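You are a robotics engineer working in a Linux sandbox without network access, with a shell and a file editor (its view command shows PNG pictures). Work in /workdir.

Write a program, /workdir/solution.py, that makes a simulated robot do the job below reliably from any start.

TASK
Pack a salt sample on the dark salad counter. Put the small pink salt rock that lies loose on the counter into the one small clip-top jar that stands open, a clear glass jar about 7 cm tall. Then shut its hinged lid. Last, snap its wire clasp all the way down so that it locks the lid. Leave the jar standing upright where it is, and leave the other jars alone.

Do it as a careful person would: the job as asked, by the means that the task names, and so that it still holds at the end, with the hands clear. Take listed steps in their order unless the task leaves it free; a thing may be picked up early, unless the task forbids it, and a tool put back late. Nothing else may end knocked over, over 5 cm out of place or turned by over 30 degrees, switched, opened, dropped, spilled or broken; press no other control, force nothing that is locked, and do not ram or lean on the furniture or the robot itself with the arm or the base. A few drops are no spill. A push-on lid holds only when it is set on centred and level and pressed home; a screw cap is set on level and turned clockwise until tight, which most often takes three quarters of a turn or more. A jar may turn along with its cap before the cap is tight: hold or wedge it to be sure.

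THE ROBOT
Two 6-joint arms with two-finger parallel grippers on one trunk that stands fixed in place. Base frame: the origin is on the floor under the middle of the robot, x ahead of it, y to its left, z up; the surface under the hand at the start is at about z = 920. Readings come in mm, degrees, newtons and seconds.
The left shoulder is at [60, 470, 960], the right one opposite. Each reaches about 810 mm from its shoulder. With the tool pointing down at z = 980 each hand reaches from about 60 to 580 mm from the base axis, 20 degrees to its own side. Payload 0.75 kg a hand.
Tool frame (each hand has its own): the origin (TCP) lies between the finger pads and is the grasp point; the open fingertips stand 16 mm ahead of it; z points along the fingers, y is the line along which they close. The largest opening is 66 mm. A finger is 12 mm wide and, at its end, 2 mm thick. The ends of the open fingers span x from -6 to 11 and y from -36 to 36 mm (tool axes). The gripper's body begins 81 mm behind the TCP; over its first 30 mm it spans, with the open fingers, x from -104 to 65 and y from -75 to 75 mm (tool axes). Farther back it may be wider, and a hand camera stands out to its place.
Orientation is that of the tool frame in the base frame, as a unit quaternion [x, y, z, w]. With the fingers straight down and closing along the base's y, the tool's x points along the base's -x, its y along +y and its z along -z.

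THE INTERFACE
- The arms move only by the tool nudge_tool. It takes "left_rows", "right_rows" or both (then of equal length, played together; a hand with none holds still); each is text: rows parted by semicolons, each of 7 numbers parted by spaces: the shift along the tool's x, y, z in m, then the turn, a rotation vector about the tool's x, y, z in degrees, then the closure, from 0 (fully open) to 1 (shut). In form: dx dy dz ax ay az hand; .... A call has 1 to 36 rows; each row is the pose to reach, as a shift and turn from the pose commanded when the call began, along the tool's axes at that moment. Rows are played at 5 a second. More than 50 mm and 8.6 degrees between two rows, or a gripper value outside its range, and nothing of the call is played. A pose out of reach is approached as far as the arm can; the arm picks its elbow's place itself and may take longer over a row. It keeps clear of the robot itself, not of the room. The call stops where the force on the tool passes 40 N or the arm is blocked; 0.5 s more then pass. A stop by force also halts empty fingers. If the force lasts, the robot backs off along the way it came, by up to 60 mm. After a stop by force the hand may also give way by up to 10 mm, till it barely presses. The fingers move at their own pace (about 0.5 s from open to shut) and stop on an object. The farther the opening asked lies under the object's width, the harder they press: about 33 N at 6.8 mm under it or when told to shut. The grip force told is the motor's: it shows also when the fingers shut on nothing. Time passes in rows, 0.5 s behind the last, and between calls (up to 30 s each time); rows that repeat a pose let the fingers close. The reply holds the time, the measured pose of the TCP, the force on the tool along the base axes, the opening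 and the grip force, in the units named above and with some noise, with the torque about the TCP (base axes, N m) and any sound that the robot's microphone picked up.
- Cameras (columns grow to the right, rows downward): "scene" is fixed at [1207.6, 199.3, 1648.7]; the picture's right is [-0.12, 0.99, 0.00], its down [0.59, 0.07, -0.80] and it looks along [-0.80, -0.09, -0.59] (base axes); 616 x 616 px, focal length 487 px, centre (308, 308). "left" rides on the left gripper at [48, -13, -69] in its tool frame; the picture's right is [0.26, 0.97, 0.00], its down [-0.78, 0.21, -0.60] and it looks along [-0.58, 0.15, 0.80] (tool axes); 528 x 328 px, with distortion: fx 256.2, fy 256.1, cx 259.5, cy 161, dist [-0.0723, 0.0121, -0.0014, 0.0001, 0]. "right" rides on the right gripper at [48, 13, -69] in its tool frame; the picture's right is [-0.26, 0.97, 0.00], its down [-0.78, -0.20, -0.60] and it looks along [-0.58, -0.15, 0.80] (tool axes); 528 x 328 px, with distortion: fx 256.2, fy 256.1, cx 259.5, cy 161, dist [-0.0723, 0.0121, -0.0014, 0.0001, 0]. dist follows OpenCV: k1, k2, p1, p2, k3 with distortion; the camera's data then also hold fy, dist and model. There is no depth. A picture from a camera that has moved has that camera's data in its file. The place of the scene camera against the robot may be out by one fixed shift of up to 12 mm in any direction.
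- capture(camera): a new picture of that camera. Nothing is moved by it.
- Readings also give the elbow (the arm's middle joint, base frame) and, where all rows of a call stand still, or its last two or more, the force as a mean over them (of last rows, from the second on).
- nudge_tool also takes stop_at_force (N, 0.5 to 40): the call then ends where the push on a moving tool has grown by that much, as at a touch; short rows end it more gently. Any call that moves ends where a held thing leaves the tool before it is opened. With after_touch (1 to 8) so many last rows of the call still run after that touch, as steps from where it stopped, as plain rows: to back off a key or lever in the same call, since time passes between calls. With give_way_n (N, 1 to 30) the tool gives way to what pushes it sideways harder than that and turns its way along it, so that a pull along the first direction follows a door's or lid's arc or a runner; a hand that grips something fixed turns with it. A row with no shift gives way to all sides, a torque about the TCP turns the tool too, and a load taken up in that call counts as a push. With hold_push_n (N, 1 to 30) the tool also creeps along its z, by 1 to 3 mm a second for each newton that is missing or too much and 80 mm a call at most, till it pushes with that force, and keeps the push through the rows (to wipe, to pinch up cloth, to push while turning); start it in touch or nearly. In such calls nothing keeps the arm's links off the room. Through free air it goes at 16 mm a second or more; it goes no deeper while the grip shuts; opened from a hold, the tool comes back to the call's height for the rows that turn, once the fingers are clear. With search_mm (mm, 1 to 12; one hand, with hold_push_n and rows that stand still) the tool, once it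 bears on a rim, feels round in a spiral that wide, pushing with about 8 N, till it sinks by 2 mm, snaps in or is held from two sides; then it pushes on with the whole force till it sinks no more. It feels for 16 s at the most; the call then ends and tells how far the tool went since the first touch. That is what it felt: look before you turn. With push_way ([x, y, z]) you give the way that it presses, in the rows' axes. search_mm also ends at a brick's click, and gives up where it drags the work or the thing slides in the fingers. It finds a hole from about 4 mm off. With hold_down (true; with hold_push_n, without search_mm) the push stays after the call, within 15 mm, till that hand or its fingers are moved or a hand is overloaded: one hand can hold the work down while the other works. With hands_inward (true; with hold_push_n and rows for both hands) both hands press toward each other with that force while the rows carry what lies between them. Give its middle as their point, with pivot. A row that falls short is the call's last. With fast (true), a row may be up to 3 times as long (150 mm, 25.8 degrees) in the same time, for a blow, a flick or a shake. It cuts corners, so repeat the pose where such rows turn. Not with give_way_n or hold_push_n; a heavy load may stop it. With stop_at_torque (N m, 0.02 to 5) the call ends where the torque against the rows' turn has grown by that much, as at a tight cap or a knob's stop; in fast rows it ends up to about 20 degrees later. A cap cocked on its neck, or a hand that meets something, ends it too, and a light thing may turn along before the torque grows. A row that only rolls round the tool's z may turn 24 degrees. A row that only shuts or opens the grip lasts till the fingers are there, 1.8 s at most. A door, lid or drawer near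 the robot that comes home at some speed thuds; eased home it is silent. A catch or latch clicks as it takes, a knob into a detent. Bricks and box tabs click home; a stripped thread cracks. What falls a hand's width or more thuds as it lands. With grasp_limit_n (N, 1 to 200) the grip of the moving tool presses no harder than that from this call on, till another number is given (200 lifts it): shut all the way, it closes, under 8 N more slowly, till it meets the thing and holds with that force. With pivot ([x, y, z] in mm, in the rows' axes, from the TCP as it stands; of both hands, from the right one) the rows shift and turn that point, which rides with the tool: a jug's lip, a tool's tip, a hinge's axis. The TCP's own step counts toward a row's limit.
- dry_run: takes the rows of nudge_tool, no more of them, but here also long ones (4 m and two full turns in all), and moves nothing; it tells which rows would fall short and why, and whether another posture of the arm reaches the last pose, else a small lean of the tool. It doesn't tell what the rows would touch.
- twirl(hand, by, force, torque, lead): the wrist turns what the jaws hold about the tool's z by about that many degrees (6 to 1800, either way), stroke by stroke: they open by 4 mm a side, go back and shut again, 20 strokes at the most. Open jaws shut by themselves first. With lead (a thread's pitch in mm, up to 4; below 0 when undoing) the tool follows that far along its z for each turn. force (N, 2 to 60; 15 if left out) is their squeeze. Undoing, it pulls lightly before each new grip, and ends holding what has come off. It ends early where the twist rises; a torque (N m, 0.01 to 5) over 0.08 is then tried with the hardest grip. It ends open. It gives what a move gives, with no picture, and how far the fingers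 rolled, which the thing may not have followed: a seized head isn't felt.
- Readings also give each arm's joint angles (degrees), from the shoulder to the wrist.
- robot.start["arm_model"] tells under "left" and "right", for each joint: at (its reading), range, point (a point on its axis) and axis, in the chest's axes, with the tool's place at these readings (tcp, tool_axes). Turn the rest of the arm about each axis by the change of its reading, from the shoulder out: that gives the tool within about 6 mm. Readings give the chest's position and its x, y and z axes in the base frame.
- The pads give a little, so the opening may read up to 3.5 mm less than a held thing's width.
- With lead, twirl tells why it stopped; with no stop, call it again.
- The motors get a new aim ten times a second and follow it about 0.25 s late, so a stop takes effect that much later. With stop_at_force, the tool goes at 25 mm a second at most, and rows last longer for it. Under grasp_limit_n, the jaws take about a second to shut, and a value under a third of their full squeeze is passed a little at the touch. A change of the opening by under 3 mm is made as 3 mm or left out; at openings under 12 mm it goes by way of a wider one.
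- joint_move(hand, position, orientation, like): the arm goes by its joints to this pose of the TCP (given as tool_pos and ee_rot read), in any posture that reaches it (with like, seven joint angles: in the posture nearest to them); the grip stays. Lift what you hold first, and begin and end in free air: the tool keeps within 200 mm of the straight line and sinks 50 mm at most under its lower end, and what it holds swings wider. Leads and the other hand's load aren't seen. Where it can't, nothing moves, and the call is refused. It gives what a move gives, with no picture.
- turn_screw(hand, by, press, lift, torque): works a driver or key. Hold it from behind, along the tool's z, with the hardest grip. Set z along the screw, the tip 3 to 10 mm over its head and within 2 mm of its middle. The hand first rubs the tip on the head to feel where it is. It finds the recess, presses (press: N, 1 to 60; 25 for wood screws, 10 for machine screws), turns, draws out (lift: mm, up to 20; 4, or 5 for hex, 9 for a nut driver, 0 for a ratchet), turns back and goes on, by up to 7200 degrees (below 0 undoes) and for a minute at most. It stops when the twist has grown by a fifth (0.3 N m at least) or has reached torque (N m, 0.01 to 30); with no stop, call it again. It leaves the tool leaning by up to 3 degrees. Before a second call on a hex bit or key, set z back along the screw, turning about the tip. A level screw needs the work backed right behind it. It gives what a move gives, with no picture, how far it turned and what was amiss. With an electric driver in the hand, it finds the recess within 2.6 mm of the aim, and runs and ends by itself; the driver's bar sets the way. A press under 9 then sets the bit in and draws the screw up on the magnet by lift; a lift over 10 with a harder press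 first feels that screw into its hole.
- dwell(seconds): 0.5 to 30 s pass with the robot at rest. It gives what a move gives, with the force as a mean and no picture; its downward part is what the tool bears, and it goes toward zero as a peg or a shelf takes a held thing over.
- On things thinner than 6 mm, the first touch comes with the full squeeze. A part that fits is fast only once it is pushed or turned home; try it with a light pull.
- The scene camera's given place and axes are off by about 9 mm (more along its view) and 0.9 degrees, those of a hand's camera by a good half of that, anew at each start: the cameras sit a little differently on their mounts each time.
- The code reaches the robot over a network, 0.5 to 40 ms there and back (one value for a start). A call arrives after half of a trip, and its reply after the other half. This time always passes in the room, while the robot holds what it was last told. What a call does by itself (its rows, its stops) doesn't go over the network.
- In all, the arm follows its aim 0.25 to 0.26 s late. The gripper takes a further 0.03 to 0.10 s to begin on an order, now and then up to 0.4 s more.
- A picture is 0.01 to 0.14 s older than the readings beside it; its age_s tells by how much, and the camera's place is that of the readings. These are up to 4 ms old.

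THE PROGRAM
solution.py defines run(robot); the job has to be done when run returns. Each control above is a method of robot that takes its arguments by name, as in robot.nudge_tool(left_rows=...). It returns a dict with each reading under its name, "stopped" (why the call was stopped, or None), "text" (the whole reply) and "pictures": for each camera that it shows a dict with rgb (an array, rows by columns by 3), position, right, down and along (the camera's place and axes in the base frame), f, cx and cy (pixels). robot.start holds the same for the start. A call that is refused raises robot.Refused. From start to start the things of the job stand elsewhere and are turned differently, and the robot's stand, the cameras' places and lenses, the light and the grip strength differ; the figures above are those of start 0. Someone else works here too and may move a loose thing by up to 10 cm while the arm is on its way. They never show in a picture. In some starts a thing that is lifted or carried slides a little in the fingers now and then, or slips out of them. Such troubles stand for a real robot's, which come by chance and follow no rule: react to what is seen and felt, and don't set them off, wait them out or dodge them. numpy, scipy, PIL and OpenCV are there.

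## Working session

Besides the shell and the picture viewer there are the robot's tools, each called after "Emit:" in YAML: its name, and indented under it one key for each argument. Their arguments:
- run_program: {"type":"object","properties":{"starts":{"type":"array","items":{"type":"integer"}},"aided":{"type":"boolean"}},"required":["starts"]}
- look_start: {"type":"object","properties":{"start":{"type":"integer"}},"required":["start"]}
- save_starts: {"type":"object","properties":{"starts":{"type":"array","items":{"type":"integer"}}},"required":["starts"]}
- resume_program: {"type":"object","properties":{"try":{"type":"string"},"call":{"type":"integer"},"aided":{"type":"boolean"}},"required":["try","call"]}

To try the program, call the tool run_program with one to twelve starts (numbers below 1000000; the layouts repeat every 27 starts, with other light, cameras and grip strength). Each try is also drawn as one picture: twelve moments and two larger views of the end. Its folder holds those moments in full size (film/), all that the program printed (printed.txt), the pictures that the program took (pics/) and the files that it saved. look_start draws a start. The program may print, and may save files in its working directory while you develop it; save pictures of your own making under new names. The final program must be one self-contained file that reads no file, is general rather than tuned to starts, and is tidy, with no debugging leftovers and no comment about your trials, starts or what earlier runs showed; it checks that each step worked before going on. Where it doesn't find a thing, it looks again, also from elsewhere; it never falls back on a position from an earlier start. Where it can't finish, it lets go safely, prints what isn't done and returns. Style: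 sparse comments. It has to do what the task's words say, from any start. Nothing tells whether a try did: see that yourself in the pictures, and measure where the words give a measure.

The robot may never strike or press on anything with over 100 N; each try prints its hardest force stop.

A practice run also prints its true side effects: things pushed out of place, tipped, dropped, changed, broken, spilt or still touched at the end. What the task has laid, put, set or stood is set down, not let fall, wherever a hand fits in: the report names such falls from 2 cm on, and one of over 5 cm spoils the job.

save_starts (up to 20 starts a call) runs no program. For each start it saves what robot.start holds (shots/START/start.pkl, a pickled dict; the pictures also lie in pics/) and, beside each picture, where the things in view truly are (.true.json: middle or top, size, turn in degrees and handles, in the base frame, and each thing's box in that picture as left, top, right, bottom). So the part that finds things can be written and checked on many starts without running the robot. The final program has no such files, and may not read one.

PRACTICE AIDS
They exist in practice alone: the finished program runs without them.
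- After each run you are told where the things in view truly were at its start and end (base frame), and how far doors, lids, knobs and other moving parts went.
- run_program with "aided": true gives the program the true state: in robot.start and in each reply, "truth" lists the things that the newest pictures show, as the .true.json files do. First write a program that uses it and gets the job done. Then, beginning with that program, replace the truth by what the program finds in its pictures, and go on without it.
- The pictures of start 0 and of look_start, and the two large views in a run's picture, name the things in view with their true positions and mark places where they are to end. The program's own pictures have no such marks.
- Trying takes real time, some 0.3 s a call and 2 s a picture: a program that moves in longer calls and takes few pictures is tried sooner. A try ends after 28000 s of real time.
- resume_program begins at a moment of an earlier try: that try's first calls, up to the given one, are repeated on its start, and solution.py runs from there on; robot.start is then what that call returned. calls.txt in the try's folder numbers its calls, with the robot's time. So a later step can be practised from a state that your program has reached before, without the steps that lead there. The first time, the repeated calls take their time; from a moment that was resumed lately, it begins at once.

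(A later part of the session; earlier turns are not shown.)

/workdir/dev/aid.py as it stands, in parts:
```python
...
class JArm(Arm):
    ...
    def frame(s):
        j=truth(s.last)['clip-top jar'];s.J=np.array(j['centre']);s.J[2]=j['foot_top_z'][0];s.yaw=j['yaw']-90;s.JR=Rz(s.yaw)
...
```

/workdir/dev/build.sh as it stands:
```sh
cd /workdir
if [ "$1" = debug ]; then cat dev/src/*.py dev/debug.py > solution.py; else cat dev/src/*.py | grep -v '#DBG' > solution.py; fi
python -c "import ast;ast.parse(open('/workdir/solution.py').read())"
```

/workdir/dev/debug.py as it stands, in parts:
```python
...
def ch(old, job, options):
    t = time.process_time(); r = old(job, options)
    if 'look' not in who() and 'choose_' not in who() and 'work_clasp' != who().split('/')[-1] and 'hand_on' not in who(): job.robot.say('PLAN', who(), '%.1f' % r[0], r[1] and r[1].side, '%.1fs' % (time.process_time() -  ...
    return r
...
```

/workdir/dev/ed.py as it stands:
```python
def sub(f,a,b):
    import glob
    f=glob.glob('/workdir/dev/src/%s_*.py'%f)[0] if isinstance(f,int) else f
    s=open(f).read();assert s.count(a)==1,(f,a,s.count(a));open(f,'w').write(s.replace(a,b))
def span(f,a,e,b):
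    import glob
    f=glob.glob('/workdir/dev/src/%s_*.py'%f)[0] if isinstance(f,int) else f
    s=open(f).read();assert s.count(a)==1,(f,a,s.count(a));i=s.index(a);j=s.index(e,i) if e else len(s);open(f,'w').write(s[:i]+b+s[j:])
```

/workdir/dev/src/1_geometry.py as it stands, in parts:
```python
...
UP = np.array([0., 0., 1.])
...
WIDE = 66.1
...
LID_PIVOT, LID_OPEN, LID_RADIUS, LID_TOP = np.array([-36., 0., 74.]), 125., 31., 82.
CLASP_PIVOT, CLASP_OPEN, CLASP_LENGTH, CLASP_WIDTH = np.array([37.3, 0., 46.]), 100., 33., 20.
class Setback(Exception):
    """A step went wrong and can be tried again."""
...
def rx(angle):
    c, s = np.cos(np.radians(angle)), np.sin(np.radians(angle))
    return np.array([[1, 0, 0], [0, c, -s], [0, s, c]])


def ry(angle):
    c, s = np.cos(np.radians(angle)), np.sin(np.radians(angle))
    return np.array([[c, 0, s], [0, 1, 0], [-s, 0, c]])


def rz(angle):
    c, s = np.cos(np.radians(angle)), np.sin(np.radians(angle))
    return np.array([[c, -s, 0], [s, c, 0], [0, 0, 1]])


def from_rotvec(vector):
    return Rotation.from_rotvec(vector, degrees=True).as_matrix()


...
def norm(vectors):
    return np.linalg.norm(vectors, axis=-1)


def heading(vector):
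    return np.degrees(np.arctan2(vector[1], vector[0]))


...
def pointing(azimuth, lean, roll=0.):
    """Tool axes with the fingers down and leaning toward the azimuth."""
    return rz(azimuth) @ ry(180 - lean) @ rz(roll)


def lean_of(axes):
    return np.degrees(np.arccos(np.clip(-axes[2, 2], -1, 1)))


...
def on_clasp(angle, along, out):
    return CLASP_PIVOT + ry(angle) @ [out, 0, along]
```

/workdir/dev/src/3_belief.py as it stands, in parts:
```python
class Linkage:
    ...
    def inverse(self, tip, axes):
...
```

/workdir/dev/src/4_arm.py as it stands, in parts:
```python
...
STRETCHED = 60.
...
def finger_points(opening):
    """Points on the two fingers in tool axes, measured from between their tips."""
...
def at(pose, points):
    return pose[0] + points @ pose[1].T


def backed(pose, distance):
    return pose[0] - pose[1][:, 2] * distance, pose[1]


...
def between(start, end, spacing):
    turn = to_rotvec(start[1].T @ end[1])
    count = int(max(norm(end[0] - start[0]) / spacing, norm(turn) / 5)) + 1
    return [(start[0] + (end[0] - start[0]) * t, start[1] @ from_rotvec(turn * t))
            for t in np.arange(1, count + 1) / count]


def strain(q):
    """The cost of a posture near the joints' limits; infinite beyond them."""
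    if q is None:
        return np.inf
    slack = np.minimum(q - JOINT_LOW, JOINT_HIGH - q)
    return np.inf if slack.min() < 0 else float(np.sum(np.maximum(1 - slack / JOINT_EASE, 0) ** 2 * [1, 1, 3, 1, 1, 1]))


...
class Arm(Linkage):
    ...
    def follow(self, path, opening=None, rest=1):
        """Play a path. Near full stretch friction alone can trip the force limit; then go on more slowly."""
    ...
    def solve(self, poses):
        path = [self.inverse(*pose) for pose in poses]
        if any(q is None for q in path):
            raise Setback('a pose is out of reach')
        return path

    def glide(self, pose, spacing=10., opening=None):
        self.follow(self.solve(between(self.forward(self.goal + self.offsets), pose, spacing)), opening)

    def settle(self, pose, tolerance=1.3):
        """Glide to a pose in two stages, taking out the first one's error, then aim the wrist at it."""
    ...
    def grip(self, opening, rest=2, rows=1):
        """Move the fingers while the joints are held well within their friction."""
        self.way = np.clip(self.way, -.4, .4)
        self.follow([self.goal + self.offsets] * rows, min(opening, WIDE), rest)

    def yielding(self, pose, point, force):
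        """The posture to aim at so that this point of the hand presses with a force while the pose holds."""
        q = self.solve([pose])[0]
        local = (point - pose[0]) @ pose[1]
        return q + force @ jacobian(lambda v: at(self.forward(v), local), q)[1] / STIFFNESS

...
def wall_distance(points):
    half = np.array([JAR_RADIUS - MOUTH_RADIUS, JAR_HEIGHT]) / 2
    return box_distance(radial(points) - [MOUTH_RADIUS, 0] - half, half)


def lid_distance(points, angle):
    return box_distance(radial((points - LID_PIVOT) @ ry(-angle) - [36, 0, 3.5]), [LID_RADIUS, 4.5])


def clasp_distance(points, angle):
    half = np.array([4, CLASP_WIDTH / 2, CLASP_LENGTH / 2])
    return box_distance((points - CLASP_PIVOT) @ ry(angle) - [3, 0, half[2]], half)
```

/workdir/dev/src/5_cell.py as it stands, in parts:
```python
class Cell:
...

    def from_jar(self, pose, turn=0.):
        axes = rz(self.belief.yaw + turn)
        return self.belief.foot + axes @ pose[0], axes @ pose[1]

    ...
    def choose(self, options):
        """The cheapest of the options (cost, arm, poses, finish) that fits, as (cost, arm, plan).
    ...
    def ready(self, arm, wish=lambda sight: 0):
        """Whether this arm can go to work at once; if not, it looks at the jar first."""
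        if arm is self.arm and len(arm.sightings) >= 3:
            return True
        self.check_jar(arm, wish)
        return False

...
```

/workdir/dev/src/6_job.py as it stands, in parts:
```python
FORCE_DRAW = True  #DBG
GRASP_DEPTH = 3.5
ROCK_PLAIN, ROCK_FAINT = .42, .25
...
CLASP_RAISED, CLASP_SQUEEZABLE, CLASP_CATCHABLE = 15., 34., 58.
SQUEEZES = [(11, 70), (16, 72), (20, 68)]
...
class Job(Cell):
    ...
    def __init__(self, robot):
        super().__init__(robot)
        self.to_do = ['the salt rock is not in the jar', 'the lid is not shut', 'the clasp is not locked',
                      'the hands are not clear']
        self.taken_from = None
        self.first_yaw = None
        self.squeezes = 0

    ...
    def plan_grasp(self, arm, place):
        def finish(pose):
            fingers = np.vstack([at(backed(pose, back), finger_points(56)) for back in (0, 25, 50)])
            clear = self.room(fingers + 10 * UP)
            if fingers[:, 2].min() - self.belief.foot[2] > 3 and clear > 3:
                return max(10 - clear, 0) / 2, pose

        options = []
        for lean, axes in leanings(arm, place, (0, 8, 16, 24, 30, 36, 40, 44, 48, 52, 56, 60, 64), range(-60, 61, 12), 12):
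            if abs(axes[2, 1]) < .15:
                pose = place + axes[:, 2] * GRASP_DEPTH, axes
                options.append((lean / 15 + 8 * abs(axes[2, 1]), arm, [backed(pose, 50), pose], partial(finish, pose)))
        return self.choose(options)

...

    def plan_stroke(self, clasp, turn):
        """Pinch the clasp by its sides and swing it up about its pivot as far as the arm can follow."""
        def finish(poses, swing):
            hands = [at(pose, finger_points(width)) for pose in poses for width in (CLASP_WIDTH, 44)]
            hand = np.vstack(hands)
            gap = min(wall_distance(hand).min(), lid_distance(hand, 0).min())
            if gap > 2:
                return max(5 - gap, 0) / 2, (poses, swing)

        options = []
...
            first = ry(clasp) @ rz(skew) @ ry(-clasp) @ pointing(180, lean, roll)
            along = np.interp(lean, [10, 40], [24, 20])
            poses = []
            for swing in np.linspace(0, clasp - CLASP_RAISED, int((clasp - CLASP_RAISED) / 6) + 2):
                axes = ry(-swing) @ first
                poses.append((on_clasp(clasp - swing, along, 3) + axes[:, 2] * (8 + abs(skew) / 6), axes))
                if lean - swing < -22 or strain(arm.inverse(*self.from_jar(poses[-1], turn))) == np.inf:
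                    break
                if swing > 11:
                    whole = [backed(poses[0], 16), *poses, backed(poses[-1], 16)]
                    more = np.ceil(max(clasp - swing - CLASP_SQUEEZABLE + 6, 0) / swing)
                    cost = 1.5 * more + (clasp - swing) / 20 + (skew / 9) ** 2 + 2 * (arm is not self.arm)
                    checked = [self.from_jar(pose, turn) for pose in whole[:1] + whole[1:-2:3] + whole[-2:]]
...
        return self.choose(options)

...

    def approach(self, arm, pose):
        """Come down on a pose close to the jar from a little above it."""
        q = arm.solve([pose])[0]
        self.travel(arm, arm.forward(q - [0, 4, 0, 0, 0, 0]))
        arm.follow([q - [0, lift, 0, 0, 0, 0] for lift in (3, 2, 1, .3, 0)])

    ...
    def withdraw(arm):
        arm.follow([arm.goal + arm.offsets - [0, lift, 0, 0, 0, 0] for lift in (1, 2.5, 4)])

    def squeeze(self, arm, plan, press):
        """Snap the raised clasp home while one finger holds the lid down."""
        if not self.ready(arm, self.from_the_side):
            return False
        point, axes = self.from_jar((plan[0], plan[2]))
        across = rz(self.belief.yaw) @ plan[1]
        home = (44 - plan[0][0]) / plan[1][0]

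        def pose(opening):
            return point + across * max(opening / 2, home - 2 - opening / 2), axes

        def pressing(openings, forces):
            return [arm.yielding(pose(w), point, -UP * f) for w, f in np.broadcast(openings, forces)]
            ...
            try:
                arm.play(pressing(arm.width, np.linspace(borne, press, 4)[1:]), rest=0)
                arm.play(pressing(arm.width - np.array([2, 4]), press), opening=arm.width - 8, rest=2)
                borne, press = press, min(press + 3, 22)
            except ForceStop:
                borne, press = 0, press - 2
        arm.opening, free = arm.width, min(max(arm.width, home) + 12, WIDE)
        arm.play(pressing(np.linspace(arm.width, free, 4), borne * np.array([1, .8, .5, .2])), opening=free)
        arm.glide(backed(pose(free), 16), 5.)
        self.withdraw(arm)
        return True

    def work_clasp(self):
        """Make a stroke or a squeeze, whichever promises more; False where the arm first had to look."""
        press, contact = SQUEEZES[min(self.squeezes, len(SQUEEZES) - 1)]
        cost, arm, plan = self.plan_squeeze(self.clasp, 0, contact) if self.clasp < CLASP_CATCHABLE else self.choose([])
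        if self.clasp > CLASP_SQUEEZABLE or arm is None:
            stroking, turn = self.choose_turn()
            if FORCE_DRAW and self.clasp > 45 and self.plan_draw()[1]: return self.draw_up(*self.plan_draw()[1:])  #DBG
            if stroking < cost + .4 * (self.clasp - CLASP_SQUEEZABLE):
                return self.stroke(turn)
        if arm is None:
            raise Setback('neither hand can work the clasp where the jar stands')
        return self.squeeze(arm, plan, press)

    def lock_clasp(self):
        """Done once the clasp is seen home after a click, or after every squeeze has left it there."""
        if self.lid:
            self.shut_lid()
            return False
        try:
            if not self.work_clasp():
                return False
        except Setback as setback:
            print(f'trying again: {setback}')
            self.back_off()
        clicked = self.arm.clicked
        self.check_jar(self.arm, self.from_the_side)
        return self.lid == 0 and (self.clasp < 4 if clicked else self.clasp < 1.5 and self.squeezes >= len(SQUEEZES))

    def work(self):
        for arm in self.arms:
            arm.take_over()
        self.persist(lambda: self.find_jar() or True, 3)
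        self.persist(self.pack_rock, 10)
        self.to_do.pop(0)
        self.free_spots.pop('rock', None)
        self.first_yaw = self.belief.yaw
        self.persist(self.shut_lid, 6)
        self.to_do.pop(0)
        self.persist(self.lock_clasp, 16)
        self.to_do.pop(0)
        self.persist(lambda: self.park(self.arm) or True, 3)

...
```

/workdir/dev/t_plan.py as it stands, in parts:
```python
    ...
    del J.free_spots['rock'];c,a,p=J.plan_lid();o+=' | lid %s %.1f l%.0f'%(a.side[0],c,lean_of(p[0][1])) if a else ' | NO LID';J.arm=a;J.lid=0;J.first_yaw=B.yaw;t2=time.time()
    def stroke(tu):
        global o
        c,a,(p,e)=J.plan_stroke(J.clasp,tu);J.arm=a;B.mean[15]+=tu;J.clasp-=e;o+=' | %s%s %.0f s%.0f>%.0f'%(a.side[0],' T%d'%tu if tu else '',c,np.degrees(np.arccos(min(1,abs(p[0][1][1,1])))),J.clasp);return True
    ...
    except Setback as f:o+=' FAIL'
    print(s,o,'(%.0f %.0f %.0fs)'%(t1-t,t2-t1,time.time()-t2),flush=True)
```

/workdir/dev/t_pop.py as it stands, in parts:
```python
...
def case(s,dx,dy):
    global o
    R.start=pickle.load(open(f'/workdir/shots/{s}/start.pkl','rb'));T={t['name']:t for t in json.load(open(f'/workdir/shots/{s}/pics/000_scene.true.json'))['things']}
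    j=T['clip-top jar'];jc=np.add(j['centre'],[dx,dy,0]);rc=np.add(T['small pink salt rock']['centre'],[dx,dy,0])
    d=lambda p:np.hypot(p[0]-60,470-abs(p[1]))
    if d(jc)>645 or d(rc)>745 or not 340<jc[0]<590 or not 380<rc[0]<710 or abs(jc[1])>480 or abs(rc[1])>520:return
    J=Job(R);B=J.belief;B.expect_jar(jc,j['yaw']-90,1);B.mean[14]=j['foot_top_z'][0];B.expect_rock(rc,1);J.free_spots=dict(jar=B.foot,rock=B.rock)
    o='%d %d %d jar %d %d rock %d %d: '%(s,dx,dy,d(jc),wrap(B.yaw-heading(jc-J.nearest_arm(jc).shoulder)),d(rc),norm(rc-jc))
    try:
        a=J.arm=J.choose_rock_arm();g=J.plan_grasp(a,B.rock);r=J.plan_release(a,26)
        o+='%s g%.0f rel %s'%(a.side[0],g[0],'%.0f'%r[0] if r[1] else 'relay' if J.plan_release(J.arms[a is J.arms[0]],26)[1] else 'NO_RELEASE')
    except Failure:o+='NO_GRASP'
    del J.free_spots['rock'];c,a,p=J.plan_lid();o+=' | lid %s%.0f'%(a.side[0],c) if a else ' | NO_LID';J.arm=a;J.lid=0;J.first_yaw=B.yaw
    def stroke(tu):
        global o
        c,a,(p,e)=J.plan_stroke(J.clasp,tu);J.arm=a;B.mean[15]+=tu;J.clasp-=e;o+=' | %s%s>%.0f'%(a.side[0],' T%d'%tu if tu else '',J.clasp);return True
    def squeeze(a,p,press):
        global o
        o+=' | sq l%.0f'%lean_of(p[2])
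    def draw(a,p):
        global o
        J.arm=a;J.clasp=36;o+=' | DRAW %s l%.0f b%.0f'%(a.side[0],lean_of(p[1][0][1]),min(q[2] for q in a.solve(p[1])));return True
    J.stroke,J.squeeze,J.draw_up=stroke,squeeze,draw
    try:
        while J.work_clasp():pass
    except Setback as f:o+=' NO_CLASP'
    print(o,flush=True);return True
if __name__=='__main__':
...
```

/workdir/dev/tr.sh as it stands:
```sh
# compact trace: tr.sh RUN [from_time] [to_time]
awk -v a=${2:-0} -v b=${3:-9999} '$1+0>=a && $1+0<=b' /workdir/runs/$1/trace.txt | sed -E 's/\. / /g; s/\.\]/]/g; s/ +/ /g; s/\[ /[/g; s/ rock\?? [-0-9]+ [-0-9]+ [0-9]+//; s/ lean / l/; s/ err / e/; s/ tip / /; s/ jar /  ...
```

Emit:
run_program:
  starts: [2777,23,12,39]
  aided: true

```text
start 2777: the program ran to its end; ended at 240 s after 116 calls; force stops 0; side effects: none; picture: runs/040_start2777/film.png
truly, at the start (base frame, mm): small pink salt rock middle [532.0, 30.0, 931.0], turned -125.0 degrees; clip-top jar middle [482.0, -106.0, 952.0], turned 133.0 degrees; clip-top jar lid middle [438.0, -148.0, 1017.0], turned to 125.0 degrees (shut 0.0, open 125.0); clip-top jar clasp middle [524.0, -66.0, 954.0], turned to 100.0 degrees (shut 0.0, open 100.0); iced tea dispenser lid middle [716.0, 408.0, 1263.0], turned to -0.0 degrees (shut 0.0, open 125.0); iced tea dispenser middle [744.0, 410.0, 1111.0], turned 94.0 degrees
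truly, at the end (base frame, mm): small pink salt rock middle [461.0, -121.0, 934.0], turned 162.0 degrees; clip-top jar middle [468.0, -120.0, 952.0], turned 133.0 degrees; clip-top jar lid middle [468.0, -120.0, 995.0], turned to -0.0 degrees (shut 0.0, open 125.0); clip-top jar clasp middle [498.0, -91.0, 983.0], turned to 0.0 degrees (shut 0.0, open 100.0); clump of cucumber slices middle [641.0, -526.0, 1017.0], turned -92.0 degrees; big cork lid middle [691.0, -528.0, 1125.0], turned 94.0 degrees; iced tea dispenser lid middle [716.0, 408.0, 1263.0], turned to -0.0 degrees (shut 0.0, open 125.0)
truly, parts that move: clip-top jar lid turns from 0 (shut) to 125 (open) degrees: 125 at the start, -0 to 125 on the way, -0 at the end; clip-top jar clasp turns from 0 (shut) to 100 (open) degrees: 100 at the start, -0 to 100 on the way, 0 at the end; iced tea dispenser lid turns from 0 (shut) to 125 (open) degrees: -0 at the start, -0 to -0 on the way, -0 at the end

start 23: the program ran to its end; ended at 194 s after 93 calls; force stops 0; side effects: none; picture: runs/040_start23/film.png
truly, at the start (base frame, mm): small pink salt rock middle [479.0, 76.0, 937.0], turned -125.0 degrees; clip-top jar middle [429.0, -59.0, 959.0], turned 133.0 degrees; clip-top jar lid middle [384.0, -101.0, 1024.0], turned to 125.0 degrees (shut 0.0, open 125.0); clip-top jar clasp middle [470.0, -20.0, 961.0], turned to 100.0 degrees (shut 0.0, open 100.0)
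truly, at the end (base frame, mm): small pink salt rock middle [414.0, -62.0, 942.0], turned -149.0 degrees; clip-top jar middle [428.0, -60.0, 959.0], turned 134.0 degrees; clip-top jar lid middle [428.0, -60.0, 1002.0], turned to -0.0 degrees (shut 0.0, open 125.0); clip-top jar clasp middle [458.0, -31.0, 990.0], turned to 0.0 degrees (shut 0.0, open 100.0); clump of cucumber slices middle [588.0, -480.0, 1024.0], turned -92.0 degrees; big cork lid middle [638.0, -482.0, 1132.0], turned 94.0 degrees; clump of cucumber slices middle [614.0, -438.0, 1024.0], turned -152.0 degrees; clump of cucumber slices middle [594.0, -458.0, 986.0], turned -119.0 degrees; clump of cucumber slices middle [611.0, -524.0, 1024.0], turned -32.0 degrees; clump of cucumber slices middle [595.0, -508.0, 986.0], turned -59.0 degrees; clump of cucumber slices middle [588.0, -485.0, 948.0], turned -86.0 degrees; big pickle jar middle [638.0, -482.0, 1023.0], turned 94.0 degrees; clump of cucumber slices middle [637.0, -432.0, 986.0], turned -179.0 degrees; clump of cucumber slices middle [610.0, -440.0, 948.0], turned -146.0 degrees; clump of cucumber slices middle [664.0, -439.0, 1024.0], turned 148.0 degrees; clump of cucumber slices middle [661.0, -526.0, 1024.0], turned 28.0 degrees
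truly, parts that move: clip-top jar lid turns from 0 (shut) to 125 (open) degrees: 125 at the start, -0 to 125 on the way, -0 at the end; clip-top jar clasp turns from 0 (shut) to 100 (open) degrees: 100 at the start, -0 to 100 on the way, 0 at the end

start 12: the program ran to its end; ended at 251 s after 121 calls; force stops 0; side effects: none; picture: runs/040_start12/film.png
truly, at the start (base frame, mm): small pink salt rock middle [657.0, 47.0, 944.0], turned 108.0 degrees; clip-top jar middle [530.0, -222.0, 965.0], turned 47.0 degrees; clip-top jar lid middle [485.0, -181.0, 1030.0], turned to 125.0 degrees (shut 0.0, open 125.0); clip-top jar clasp middle [572.0, -261.0, 967.0], turned to 100.0 degrees (shut 0.0, open 100.0); iced tea dispenser middle [676.0, 609.0, 1124.0], turned 96.0 degrees; wooden block middle [648.0, 606.0, 954.0], turned 96.0 degrees
truly, at the end (base frame, mm): small pink salt rock middle [515.0, -223.0, 949.0], turned 156.0 degrees; clip-top jar middle [521.0, -214.0, 965.0], turned 49.0 degrees; clip-top jar lid middle [521.0, -214.0, 1008.0], turned to -0.0 degrees (shut 0.0, open 125.0); clip-top jar clasp middle [553.0, -241.0, 996.0], turned to 0.0 degrees (shut 0.0, open 100.0); clump of cucumber slices middle [635.0, -610.0, 1030.0], turned -90.0 degrees
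truly, parts that move: clip-top jar lid turns from 0 (shut) to 125 (open) degrees: 125 at the start, -0 to 125 on the way, -0 at the end; clip-top jar clasp turns from 0 (shut) to 100 (open) degrees: 100 at the start, -0 to 100 on the way, 0 at the end

start 39: the program ran to its end; ended at 222 s after 107 calls; force stops 0; side effects: none; picture: runs/040_start39/film.png
truly, at the start (base frame, mm): small pink salt rock middle [702.0, 102.0, 930.0], turned 108.0 degrees; clip-top jar middle [574.0, -167.0, 951.0], turned 47.0 degrees; clip-top jar lid middle [529.0, -126.0, 1016.0], turned to 125.0 degrees (shut 0.0, open 125.0); clip-top jar clasp middle [617.0, -206.0, 953.0], turned to 100.0 degrees (shut 0.0, open 100.0); iced tea dispenser middle [721.0, 664.0, 1110.0], turned 96.0 degrees
truly, at the end (base frame, mm): small pink salt rock middle [571.0, -162.0, 935.0], turned 86.0 degrees; clip-top jar middle [573.0, -167.0, 951.0], turned 46.0 degrees; clip-top jar lid middle [573.0, -167.0, 994.0], turned to -0.0 degrees (shut 0.0, open 125.0); clip-top jar clasp middle [603.0, -197.0, 982.0], turned to 0.0 degrees (shut 0.0, open 100.0)
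truly, parts that move: clip-top jar lid turns from 0 (shut) to 125 (open) degrees: 125 at the start, -0 to 125 on the way, -0 at the end; clip-top jar clasp turns from 0 (shut) to 100 (open) degrees: 100 at the start, -0 to 100 on the way, 0 at the end
```

```bash
cd /workdir && R=$(ls runs | tail -1 | cut -c1-3); for s in 2777 23 12 39; do echo == $s; sh dev/tr.sh ${R}_start$s | awk '/draw_up\/glide/{p=1} /draw_up\/withdraw/{p=0} p||/heard: click/' | sed -E 's/ F \[[^]]*\]//; s/work_clasp\///; s/ lid 0//' | cut -c1-100 | grep -v approach; done
```

```text
== 2777
139.9 l draw_up/glide 7 e[2 2 -1] [50 -5 57] l68 w 66.0 g 0.1 | 481 -109 954 y41 t3 cl 100.0 
141.1 l draw_up 3 e[1 1 1] [49 -4 48] l67 w 66.0 g 0.0 | 481 -109 953 y41 t2 lid 2 cl 100.0 
144.4 l draw_up 14 e[1 1 -1] [44 -4 63] l57 w 37.6 g 0.5 | 475 -114 952 y42 t0 cl 62.2 
145.8 l draw_up 4 e[-1 0 -1] [43 -5 73] l58 w 42.6 g 0.1 | 475 -114 952 y42 t0 cl 53.9 
147.3 l draw_up/glide 5 e[-1 0 -3] [56 -5 84] l58 w 42.6 g 0.0 | 475 -114 952 y42 t0 cl 51.9 
165.7 l draw_up/glide 7 e[1 0 0] [54 -6 64] l60 w 65.6 g 0.2 | 469 -118 952 y44 t0 cl 51.9 
166.9 l draw_up 3 e[0 0 1] [53 -4 55] l60 w 65.6 g 0.0 | 468 -119 952 y44 t0 cl 51.9 
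170.8 l draw_up 14 e[0 -1 1] [42 -5 65] l58 w 37.2 g 0.0 | 467 -119 953 y43 t0 lid 2 cl 51.9 
172.2 l draw_up 4 e[0 -1 -1] [42 -6 72] l58 w 42.8 g 0.1 | 467 -120 953 y42 t1 lid 8 cl 51.9 
173.7 l draw_up/glide 5 e[-1 -2 0] [54 -6 87] l59 w 43.0 g 0.1 | 468 -120 952 y43 t0 cl 51.9 heard: 
193.2 l draw_up/glide 7 e[1 -1 2] [53 -7 67] l60 w 66.0 g 0.0 | 468 -120 952 y42 t0 cl 52.0 
194.3 l draw_up 3 e[1 -3 13] [52 -7 66] l61 w 66.0 g 0.1 | 468 -120 952 y42 t0 cl 52.0 
197.7 l draw_up 14 e[2 -1 13] [44 -6 77] l59 w 37.6 g 0.6 | 468 -120 952 y43 t0 cl 25.5 
199.6 l draw_up 4 e[1 -2 5] [43 -7 78] l59 w 43.6 g 0.1 | 468 -120 952 y43 t0 cl 25.5 
201.1 l draw_up/glide 5 e[0 -1 3] [56 -6 90] l59 w 43.6 g 0.1 | 468 -120 952 y43 t0 cl 25.5 
222.9 l squeeze 4 e[7 -2 38] [33 1 82] l52 w 33.6 g 6.1 | 468 -120 952 y43 t0 cl -0.0 heard: click 
== 23
143.6 l draw_up/glide 7 e[0 1 2] [47 -4 59] l63 w 65.9 g 0.0 | 427 -60 959 y44 t0 cl 95.5 
144.8 l draw_up 3 e[0 -1 9] [46 -5 57] l64 w 65.9 g 0.2 | 428 -61 959 y43 t0 cl 95.4 
148.1 l draw_up 14 e[-2 -1 9] [40 -4 74] l49 w 38.9 g 0.3 | 428 -60 959 y44 t0 cl 22.7 
149.5 l draw_up 4 e[-3 -2 4] [39 -5 76] l49 w 42.5 g 0.1 | 428 -60 959 y44 t0 cl 22.7 
151.1 l draw_up/glide 5 e[-4 -1 2] [53 -3 89] l49 w 42.5 g 0.0 | 428 -60 959 y44 t0 cl 22.7 
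177.4 l squeeze 4 e[1 0 31] [25 5 82] l35 w 43.2 g 8.3 | 427 -60 959 y43 t0 cl -0.0 heard: click 
== 12
183.0 r draw_up/glide 7 e[2 -2 3] [49 6 60] l64 w 66.0 g 0.0 | 524 -218 965 y-43 t0 cl 100.0 
184.1 r draw_up 3 e[0 -1 5] [47 5 55] l64 w 66.0 g 0.3 | 524 -218 965 y-43 t0 cl 100.0 
188.0 r draw_up 14 e[-2 1 2] [41 4 69] l49 w 36.7 g 0.0 | 521 -215 965 y-43 t0 cl 48.4 
189.4 r draw_up 4 e[-2 1 1] [40 5 73] l49 w 43.7 g 0.1 | 521 -214 965 y-41 t0 cl 48.5 
190.9 r draw_up/glide 5 e[-3 1 2] [53 4 88] l50 w 43.7 g 0.0 | 521 -214 965 y-41 t0 cl 47.7 
209.9 r draw_up/glide 7 e[1 0 3] [54 6 67] l49 w 65.8 g 0.0 | 521 -214 965 y-41 t0 cl 47.7 
211.0 r draw_up 3 e[1 1 7] [54 7 64] l48 w 65.8 g 1.4 | 521 -214 965 y-41 t0 cl 47.7 
214.3 r draw_up 14 e[0 0 7] [42 5 74] l47 w 37.4 g 0.5 | 521 -214 965 y-41 t0 cl 27.0 
216.2 r draw_up 4 e[1 1 6] [42 7 78] l47 w 43.7 g 0.1 | 521 -214 965 y-41 t0 cl 27.0 
217.7 r draw_up/glide 5 e[-1 -1 6] [56 4 92] l47 w 43.7 g 0.0 | 521 -214 965 y-41 t0 cl 27.0 
238.7 r squeeze 4 e[2 0 19] [25 -1 79] l23 w 43.4 g 12.6 | 521 -214 965 y-41 t0 cl -0.0 heard: click
== 39
178.7 r draw_up/glide 8 e[2 0 2] [48 6 60] l68 w 66.0 g 0.1 | 573 -167 951 y-43 t0 cl 92.6 
179.8 r draw_up 3 e[1 1 8] [47 6 57] l68 w 66.0 g 0.2 | 573 -167 951 y-43 t0 cl 92.5 
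183.7 r draw_up 14 e[1 0 9] [43 6 75] l57 w 36.7 g 0.6 | 573 -167 951 y-43 t0 cl 28.5 
185.0 r draw_up 4 e[0 2 3] [42 7 75] l57 w 41.5 g 0.1 | 573 -167 951 y-43 t0 cl 28.5 
186.6 r draw_up/glide 5 e[-1 1 4] [55 5 90] l57 w 41.5 g 0.0 | 573 -167 951 y-43 t0 cl 28.5 
208.6 r squeeze 4 e[2 -2 24] [26 -4 80] l28 w 41.8 g 2.7 | 572 -168 952 y-44 t1 cl -0.0 heard: click
```

```bash
cd /workdir && cat dev/src/*.py > dev/bak/v040_with_turn.py && PYTHONPATH=dev python - <<'E'
from ed import *
span(6,'''    def plan_stroke(self''','''    def approach(self''','''    def plan_stroke(self):
        """Pinch the clasp by its sides and swing it up about its pivot as far as the arm can follow."""
        clasp = self.clasp

        def finish(poses, swing):
            hand = np.vstack([at(pose, finger_points(width)) for pose in poses for width in (CLASP_WIDTH, 44)])
            gap = min(wall_distance(hand).min(), lid_distance(hand, 0).min())
            if gap > 2:
                return max(5 - gap, 0) / 2, ([self.from_jar(pose) for pose in poses], swing)

        options = []
        for arm, lean, skew, roll in product(self.arms, range(-10, 66, 5), (0, -8, 8, -15, 15), (0, 180)):
            first = ry(clasp) @ rz(skew) @ ry(-clasp) @ pointing(180, lean, roll)
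            along = np.interp(lean, [10, 40], [24, 20])
            poses = []
            for swing in np.linspace(0, clasp - CLASP_RAISED, int(max(clasp - CLASP_RAISED, 0) / 6) + 2):
                axes = ry(-swing) @ first
                poses.append((on_clasp(clasp - swing, along, 3) + axes[:, 2] * (8 + abs(skew) / 6), axes))
                if lean - swing < -22 or strain(arm.inverse(*self.from_jar(poses[-1]))) == np.inf:
                    break
                if swing > 11:
                    whole = [backed(poses[0], 16), *poses, backed(poses[-1], 16)]
                    more = np.ceil(max(clasp - swing - CLASP_SQUEEZABLE + 6, 0) / swing)
                    cost = 1.5 * more + (clasp - swing) / 20 + (skew / 9) ** 2 + 2 * (arm is not self.arm)
                    checked = [self.from_jar(pose) for pose in whole[:1] + whole[1:-2:3] + whole[-2:]]
                    options.append((cost, arm, checked, partial(finish, whole, swing)))
        return self.choose(options)

    def stroke(self, arm, plan):
        (entry, pinch, *_, away), swing = plan
        arm.grip(44, rest=0)
        self.approach(arm, entry)
        arm.settle(pinch)
        arm.grip(CLASP_WIDTH - 5.5, rows=5)
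        if abs(arm.width - CLASP_WIDTH + .5) > 3:
            raise Setback('the fingers missed the clasp')
        (pivot, frame), (tip, axes) = self.from_jar((CLASP_PIVOT, np.eye(3))), arm.pose
        turns = [from_rotvec(-angle * frame[:, 1]) for angle in np.linspace(0, swing, int(swing / 6) + 2)[1:]]
        sink = 1 if arm.reading[2] > STRETCHED else 2.5
        arm.goal, arm.bias = arm.reading, np.zeros(6)
        arm.follow(arm.solve([(pivot + turn @ (tip - pivot) - sink * UP, turn @ axes) for turn in turns]))
        self.clasp -= swing
        arm.grip(44)
        arm.glide(away)

    def plan_draw(self):
        """One fingertip stands on the lid's front while the other closes from under the clasp and so draws it up."""
        tips = [on_clasp(angle, CLASP_LENGTH - 3, 4.7) for angle in np.linspace(self.clasp, CLASP_SQUEEZABLE, 14)]
        point = np.array([np.interp(self.clasp, [75, CLASP_OPEN], [LID_RADIUS - 12, LID_RADIUS - 5]), 0, LID_TOP])
        openings = np.linspace(min(norm(tips[0] - point) + 12, WIDE), norm(tips[-1] - point) + 2, len(tips))

        def spanning(tip, opening, side, roll, shift=(0, 0, 0)):
            line = tip - point
            tilt = heading([line[0], -line[2]]) + np.degrees(9 / norm(line))
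            axes = pointing(180, tilt) @ rx(side) @ rz(roll)
            corner = 4.7 * np.sign(axes[2, 0]) * axes[:, 0]
            return self.from_jar((point + corner + ry(tilt)[:, 0] * opening / 2 + shift, axes))

        def finish(entry, poses, away):
            return 0, (self.from_jar((point, np.eye(3)))[0], entry, poses, away, openings)

        options = []
        for arm, side, roll in product(self.arms, range(-64, 65, 4), (-90, 90)):
            entry = [spanning(tips[0], openings[0], side, roll, (x, 0, z)) for x, z in ((24, 10), (22, -2), (9, -1), (5, 3), (0, 3))]
            poses = [spanning(tip, opening, side, roll) for tip, opening in zip(tips, openings)]
            away = spanning(tips[-1], openings[-1], side, roll, (14, 0, 14))
            cost = self.clasp / 10 + (side / 40) ** 2 + 2 * (arm is not self.arm)
            options.append((cost, arm, [*entry[:2], *poses[::3], away], partial(finish, entry, poses, away)))
        return self.choose(options)

    def draw_up(self, arm, plan):
        point, entry, poses, away, openings = plan
        arm.grip(openings[0], rest=0)
        self.approach(arm, entry[0])
        arm.settle(entry[1])
        arm.follow(arm.solve([pose for a, b in zip(entry[1:], entry[2:]) for pose in between(a, b, 3.)]))
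        arm.follow([arm.yielding(poses[0], point, -UP * force) for force in (0, 1.5, 3)], rest=0)
        arm.follow([arm.yielding(pose, point, -3 * UP) for pose in poses[1:]], openings[-1])
        self.clasp = CLASP_SQUEEZABLE
        arm.follow([arm.yielding(poses[-1], point, -UP * force) for force in (2, 1, 0)], openings[-1] + 5)
        arm.glide(away, 5.)

    def plan_squeeze(self):
        """One fingertip stands on the lid while the other closes on the raised clasp."""
        contact = SQUEEZES[min(self.squeezes, len(SQUEEZES) - 1)][1]
        fingers = finger_points(WIDE - 2)

        def finish(axes, across, stand):
            for x in np.arange(stand, 20, 1.5):
                point = np.array([x, 0, LID_TOP + 4.7 * abs(axes[2, 0])])
                pose = point + across * (WIDE - 2) / 2, axes
                hand = np.vstack([at(backed(pose, back), fingers) for back in (0, 6, 12)])
                height = LID_TOP + (44 - x) * across[2] / across[0]
                overlap = (on_clasp(self.clasp, CLASP_LENGTH, 3) - point) @ np.cross(across, [0, 1, 0])
                if clasp_distance(hand, self.clasp).min() > 5 and height < 75 and overlap > 2 + self.clasp / 12:
                    return ((height - contact) / 3) ** 2 + max(x - 4, 0) / 5, (point, across, axes)

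        options = []
        for arm, tilt, side, roll in product(self.arms, range(10, 37, 3), range(-64, 65, 8), (-90, 90)):
            axes, across = pointing(180, tilt) @ rx(side) @ rz(roll), ry(tilt)[:, 0]
            stand = np.clip(44 - (LID_TOP - contact) / np.tan(np.radians(tilt)), -8, 12)
            poses = [(np.array([stand, 0, LID_TOP]) + across * half, axes) for half in (34, 14)]
            poses = [self.from_jar(pose) for pose in [backed(poses[0], 16), *poses]]
            cost = .4 * (self.clasp - CLASP_SQUEEZABLE) + (side / 30) ** 2 + 2 * (arm is not self.arm)
            options.append((cost, arm, poses, partial(finish, axes, across, stand)))
        return self.choose(options)

''')
sub(6,'''    def squeeze(self, arm, plan, press):
        """Snap the raised clasp home while one finger holds the lid down."""
        if not self.ready(arm, self.from_the_side):
            return False
''','''    def squeeze(self, arm, plan):
        """Snap the raised clasp home while one finger holds the lid down."""
        press = SQUEEZES[min(self.squeezes, len(SQUEEZES) - 1)][0]
''')
sub(6,'''        arm.glide(backed(pose(free), 16), 5.)
        self.withdraw(arm)
        return True
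''','''        arm.glide(backed(pose(free), 16), 5.)
''')
span(6,'''    def work_clasp(self):''','''    def lock_clasp(self):''','''    def choose_clasp_move(self):
        """The most promising way to bring the clasp on from where it is, as (move, arm, plan)."""
        choices = []
        if self.clasp < CLASP_CATCHABLE:
            cost, arm, plan = self.plan_squeeze()
            choices.append((cost - 3, self.squeeze, arm, plan))
        if self.clasp > CLASP_SQUEEZABLE or not choices[0][2]:
            for move, planner in ((self.stroke, self.plan_stroke), (self.draw_up, self.plan_draw)):
                cost, arm, plan = planner()
                choices.append((cost, move, arm, plan))
        cost, *choice = min(choices, key=lambda entry: entry[0])
        if cost == np.inf:
            raise Setback('neither hand can work the clasp where the jar stands')
        return choice

''')
sub(6,'''            if not self.work_clasp():
                return False
''','''            move, arm, plan = self.choose_clasp_move()
            if not self.ready(arm, self.from_the_side):
                return False
            move(arm, plan)
            self.withdraw(arm)
''')
sub(6,'''        options = []
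        for arm, side, roll in product(self.arms, range(-64, 65, 4), (-90, 90)):
''','''        options = []
        for arm, side, roll in product(self.arms, range(-64, 65, 4), (-90, 90)) if self.clasp > 45 else ():
''')
sub(6,"FORCE_DRAW = True  #DBG\n","")
sub(6,"        self.first_yaw = None\n","")
sub(6,"        self.first_yaw = self.belief.yaw\n","")
sub(5,'''    def from_jar(self, pose, turn=0.):
        axes = rz(self.belief.yaw + turn)''','''    def from_jar(self, pose):
        axes = rz(self.belief.yaw)''')
loop='''    try:
        while 1:
            m,a,p=J.choose_clasp_move();J.arm=a
            if m==J.stroke:J.clasp-=p[1];o+=' | %s%.0f>%.0f'%(a.side[0],min(q[2] for q in a.solve(p[0])),J.clasp)
            elif m==J.draw_up:J.clasp=30;o+=' | DRAW %s l%.0f b%.0f'%(a.side[0],lean_of(p[2][0][1]),min(q[2] for q in a.solve(p[2])))
            else:o+=' | sq %s x%.0f l%.0f'%(a.side[0],p[0][0],lean_of(p[2]));break
    except Setback as f:o+=' NO_CLASP'
'''
span('dev/t_plan.py','    def stroke(tu)','    print(s,o',loop);span('dev/t_pop.py','    def stroke(tu)','    print(o,',loop)
E
sed -i "s/'choose_' not in who() and 'work_clasp' != who().split('\/')\[-1\]/'choose_rock' not in who()/" dev/debug.py; sh dev/build.sh debug; grep -n "turn)" dev/src/6_job.py; python dev/t_plan.py 0 11 12 13 14 20 22 23 26 38 39 47 100004 100043 2777 2>&1 | sed -E 's/ [lr] grasp.*lid [lr] [0-9.]+ l[0-9]+//' | cut -c1-200; cat /tmp/pop?.txt | grep -E " T|NO_CLASP" | python dev/t_pop.py | sed -E 's/rock.*lid//'
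```

```text
0 | l34>72 | l44>49 | l43>26 | sq l x-0 l15 (1 1 1s)
11 | r36>72 | r39>49 | r42>32 | sq r x9 l30 (2 1 1s)
12 | r38>72 | r38>49 | r50>38 | sq r x12 l27 (0 1 1s)
13 | l43>72 | l41>49 | l48>26 | sq l x12 l22 (1 1 1s)
14 | r44>60 | r39>38 | sq r x12 l27 (1 1 1s)
20 | r39>72 | l44>49 | l38>26 | sq r x2 l29 (3 1 1s)
22 | r30>60 | r29>43 | sq r x12 l26 (1 1 1s)
23 | DRAW l l63 b54 | sq l x9 l37 (1 1 0s)
26 | l33>77 | l54>60 | l54>43 | l44>26 | sq r x9 l51 (1 1 1s)
38 | r30>83 | r39>72 | r37>60 | r33>49 | r29>38 | sq r x12 l46 (4 1 1s)
39 | DRAW r l67 b56 | sq r x2 l29 (1 1 0s)
47 | l47>72 | l45>49 | l40>26 | sq l x12 l29 (4 1 1s)
100004 | l36>60 | l38>43 | sq l x12 l29 (1 1 1s)
100043 | r41>72 | r42>49 | r36>26 | sq r x2 l22 (1 1 1s)
2777 | DRAW l l69 b49 | sq l x12 l52 (1 1 0s)
7 100 -50 jar 602 20  r3 | DRAW l l63 b51 | sq l x9 l37
23 50 -50 jar 553 2  r1 | DRAW l l69 b48 | sq l x12 l52
26 50 -100 jar 576 6  l1 | DRAW r l66 b51 | sq r x9 l37
23 0 -50 jar 516 -1  r1 | r42>89 | r40>77 | r39>66 | r38>55 | r38>43 | r38>32 | sq l x12 l45
25 100 200 jar 607 -54  l2 | DRAW r l71 b44 | sq l x12 l52
26 100 0 jar 550 -4  l1 NO_CLASP
12 -100 300 jar 539 3  l1 | DRAW r l64 b54 | sq r x9 l37
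10 100 -50 jar 578 43  r1 | DRAW l l64 b33 | sq r x12 l52
26 100 50 jar 523 -9  l0 | l39>89 | l37>77 | l35>66 | l34>55 | l34>43 | l35>32 | l37>21 NO_CLASP
26 100 -200 jar 624 -82  l4 | DRAW r l66 b54 | sq r x9 l37
12 0 300 jar 612 -3  l2 | DRAW r l71 b43 | sq r x12 l52
14 100 300 jar 546 -18  l1 NO_CLASP
26 50 50 jar 480 -6  l0 | l41>83 | l50>66 | l49>49 | l49>32 | sq l x12 l67
23 100 -50 jar 591 5  r1 NO_CLASP
14 100 0 jar 631 -84  r5 | DRAW r l66 b53 | sq r x9 l37
11 100 150 jar 611 37  l2 NO_CLASP
1 100 100 jar 641 -50  l3 | DRAW r l63 b37 | sq r x12 l59
1 50 100 jar 602 -47  l2 | r34>77 | DRAW r l49 b38 | sq r x12 l45
14 0 150 jar 552 0  l1 | DRAW r l64 b50 | sq r x9 l37
7 100 50 jar 618 107  l5 | l33>72 | DRAW l l45 b54 | sq l x2 l29
```

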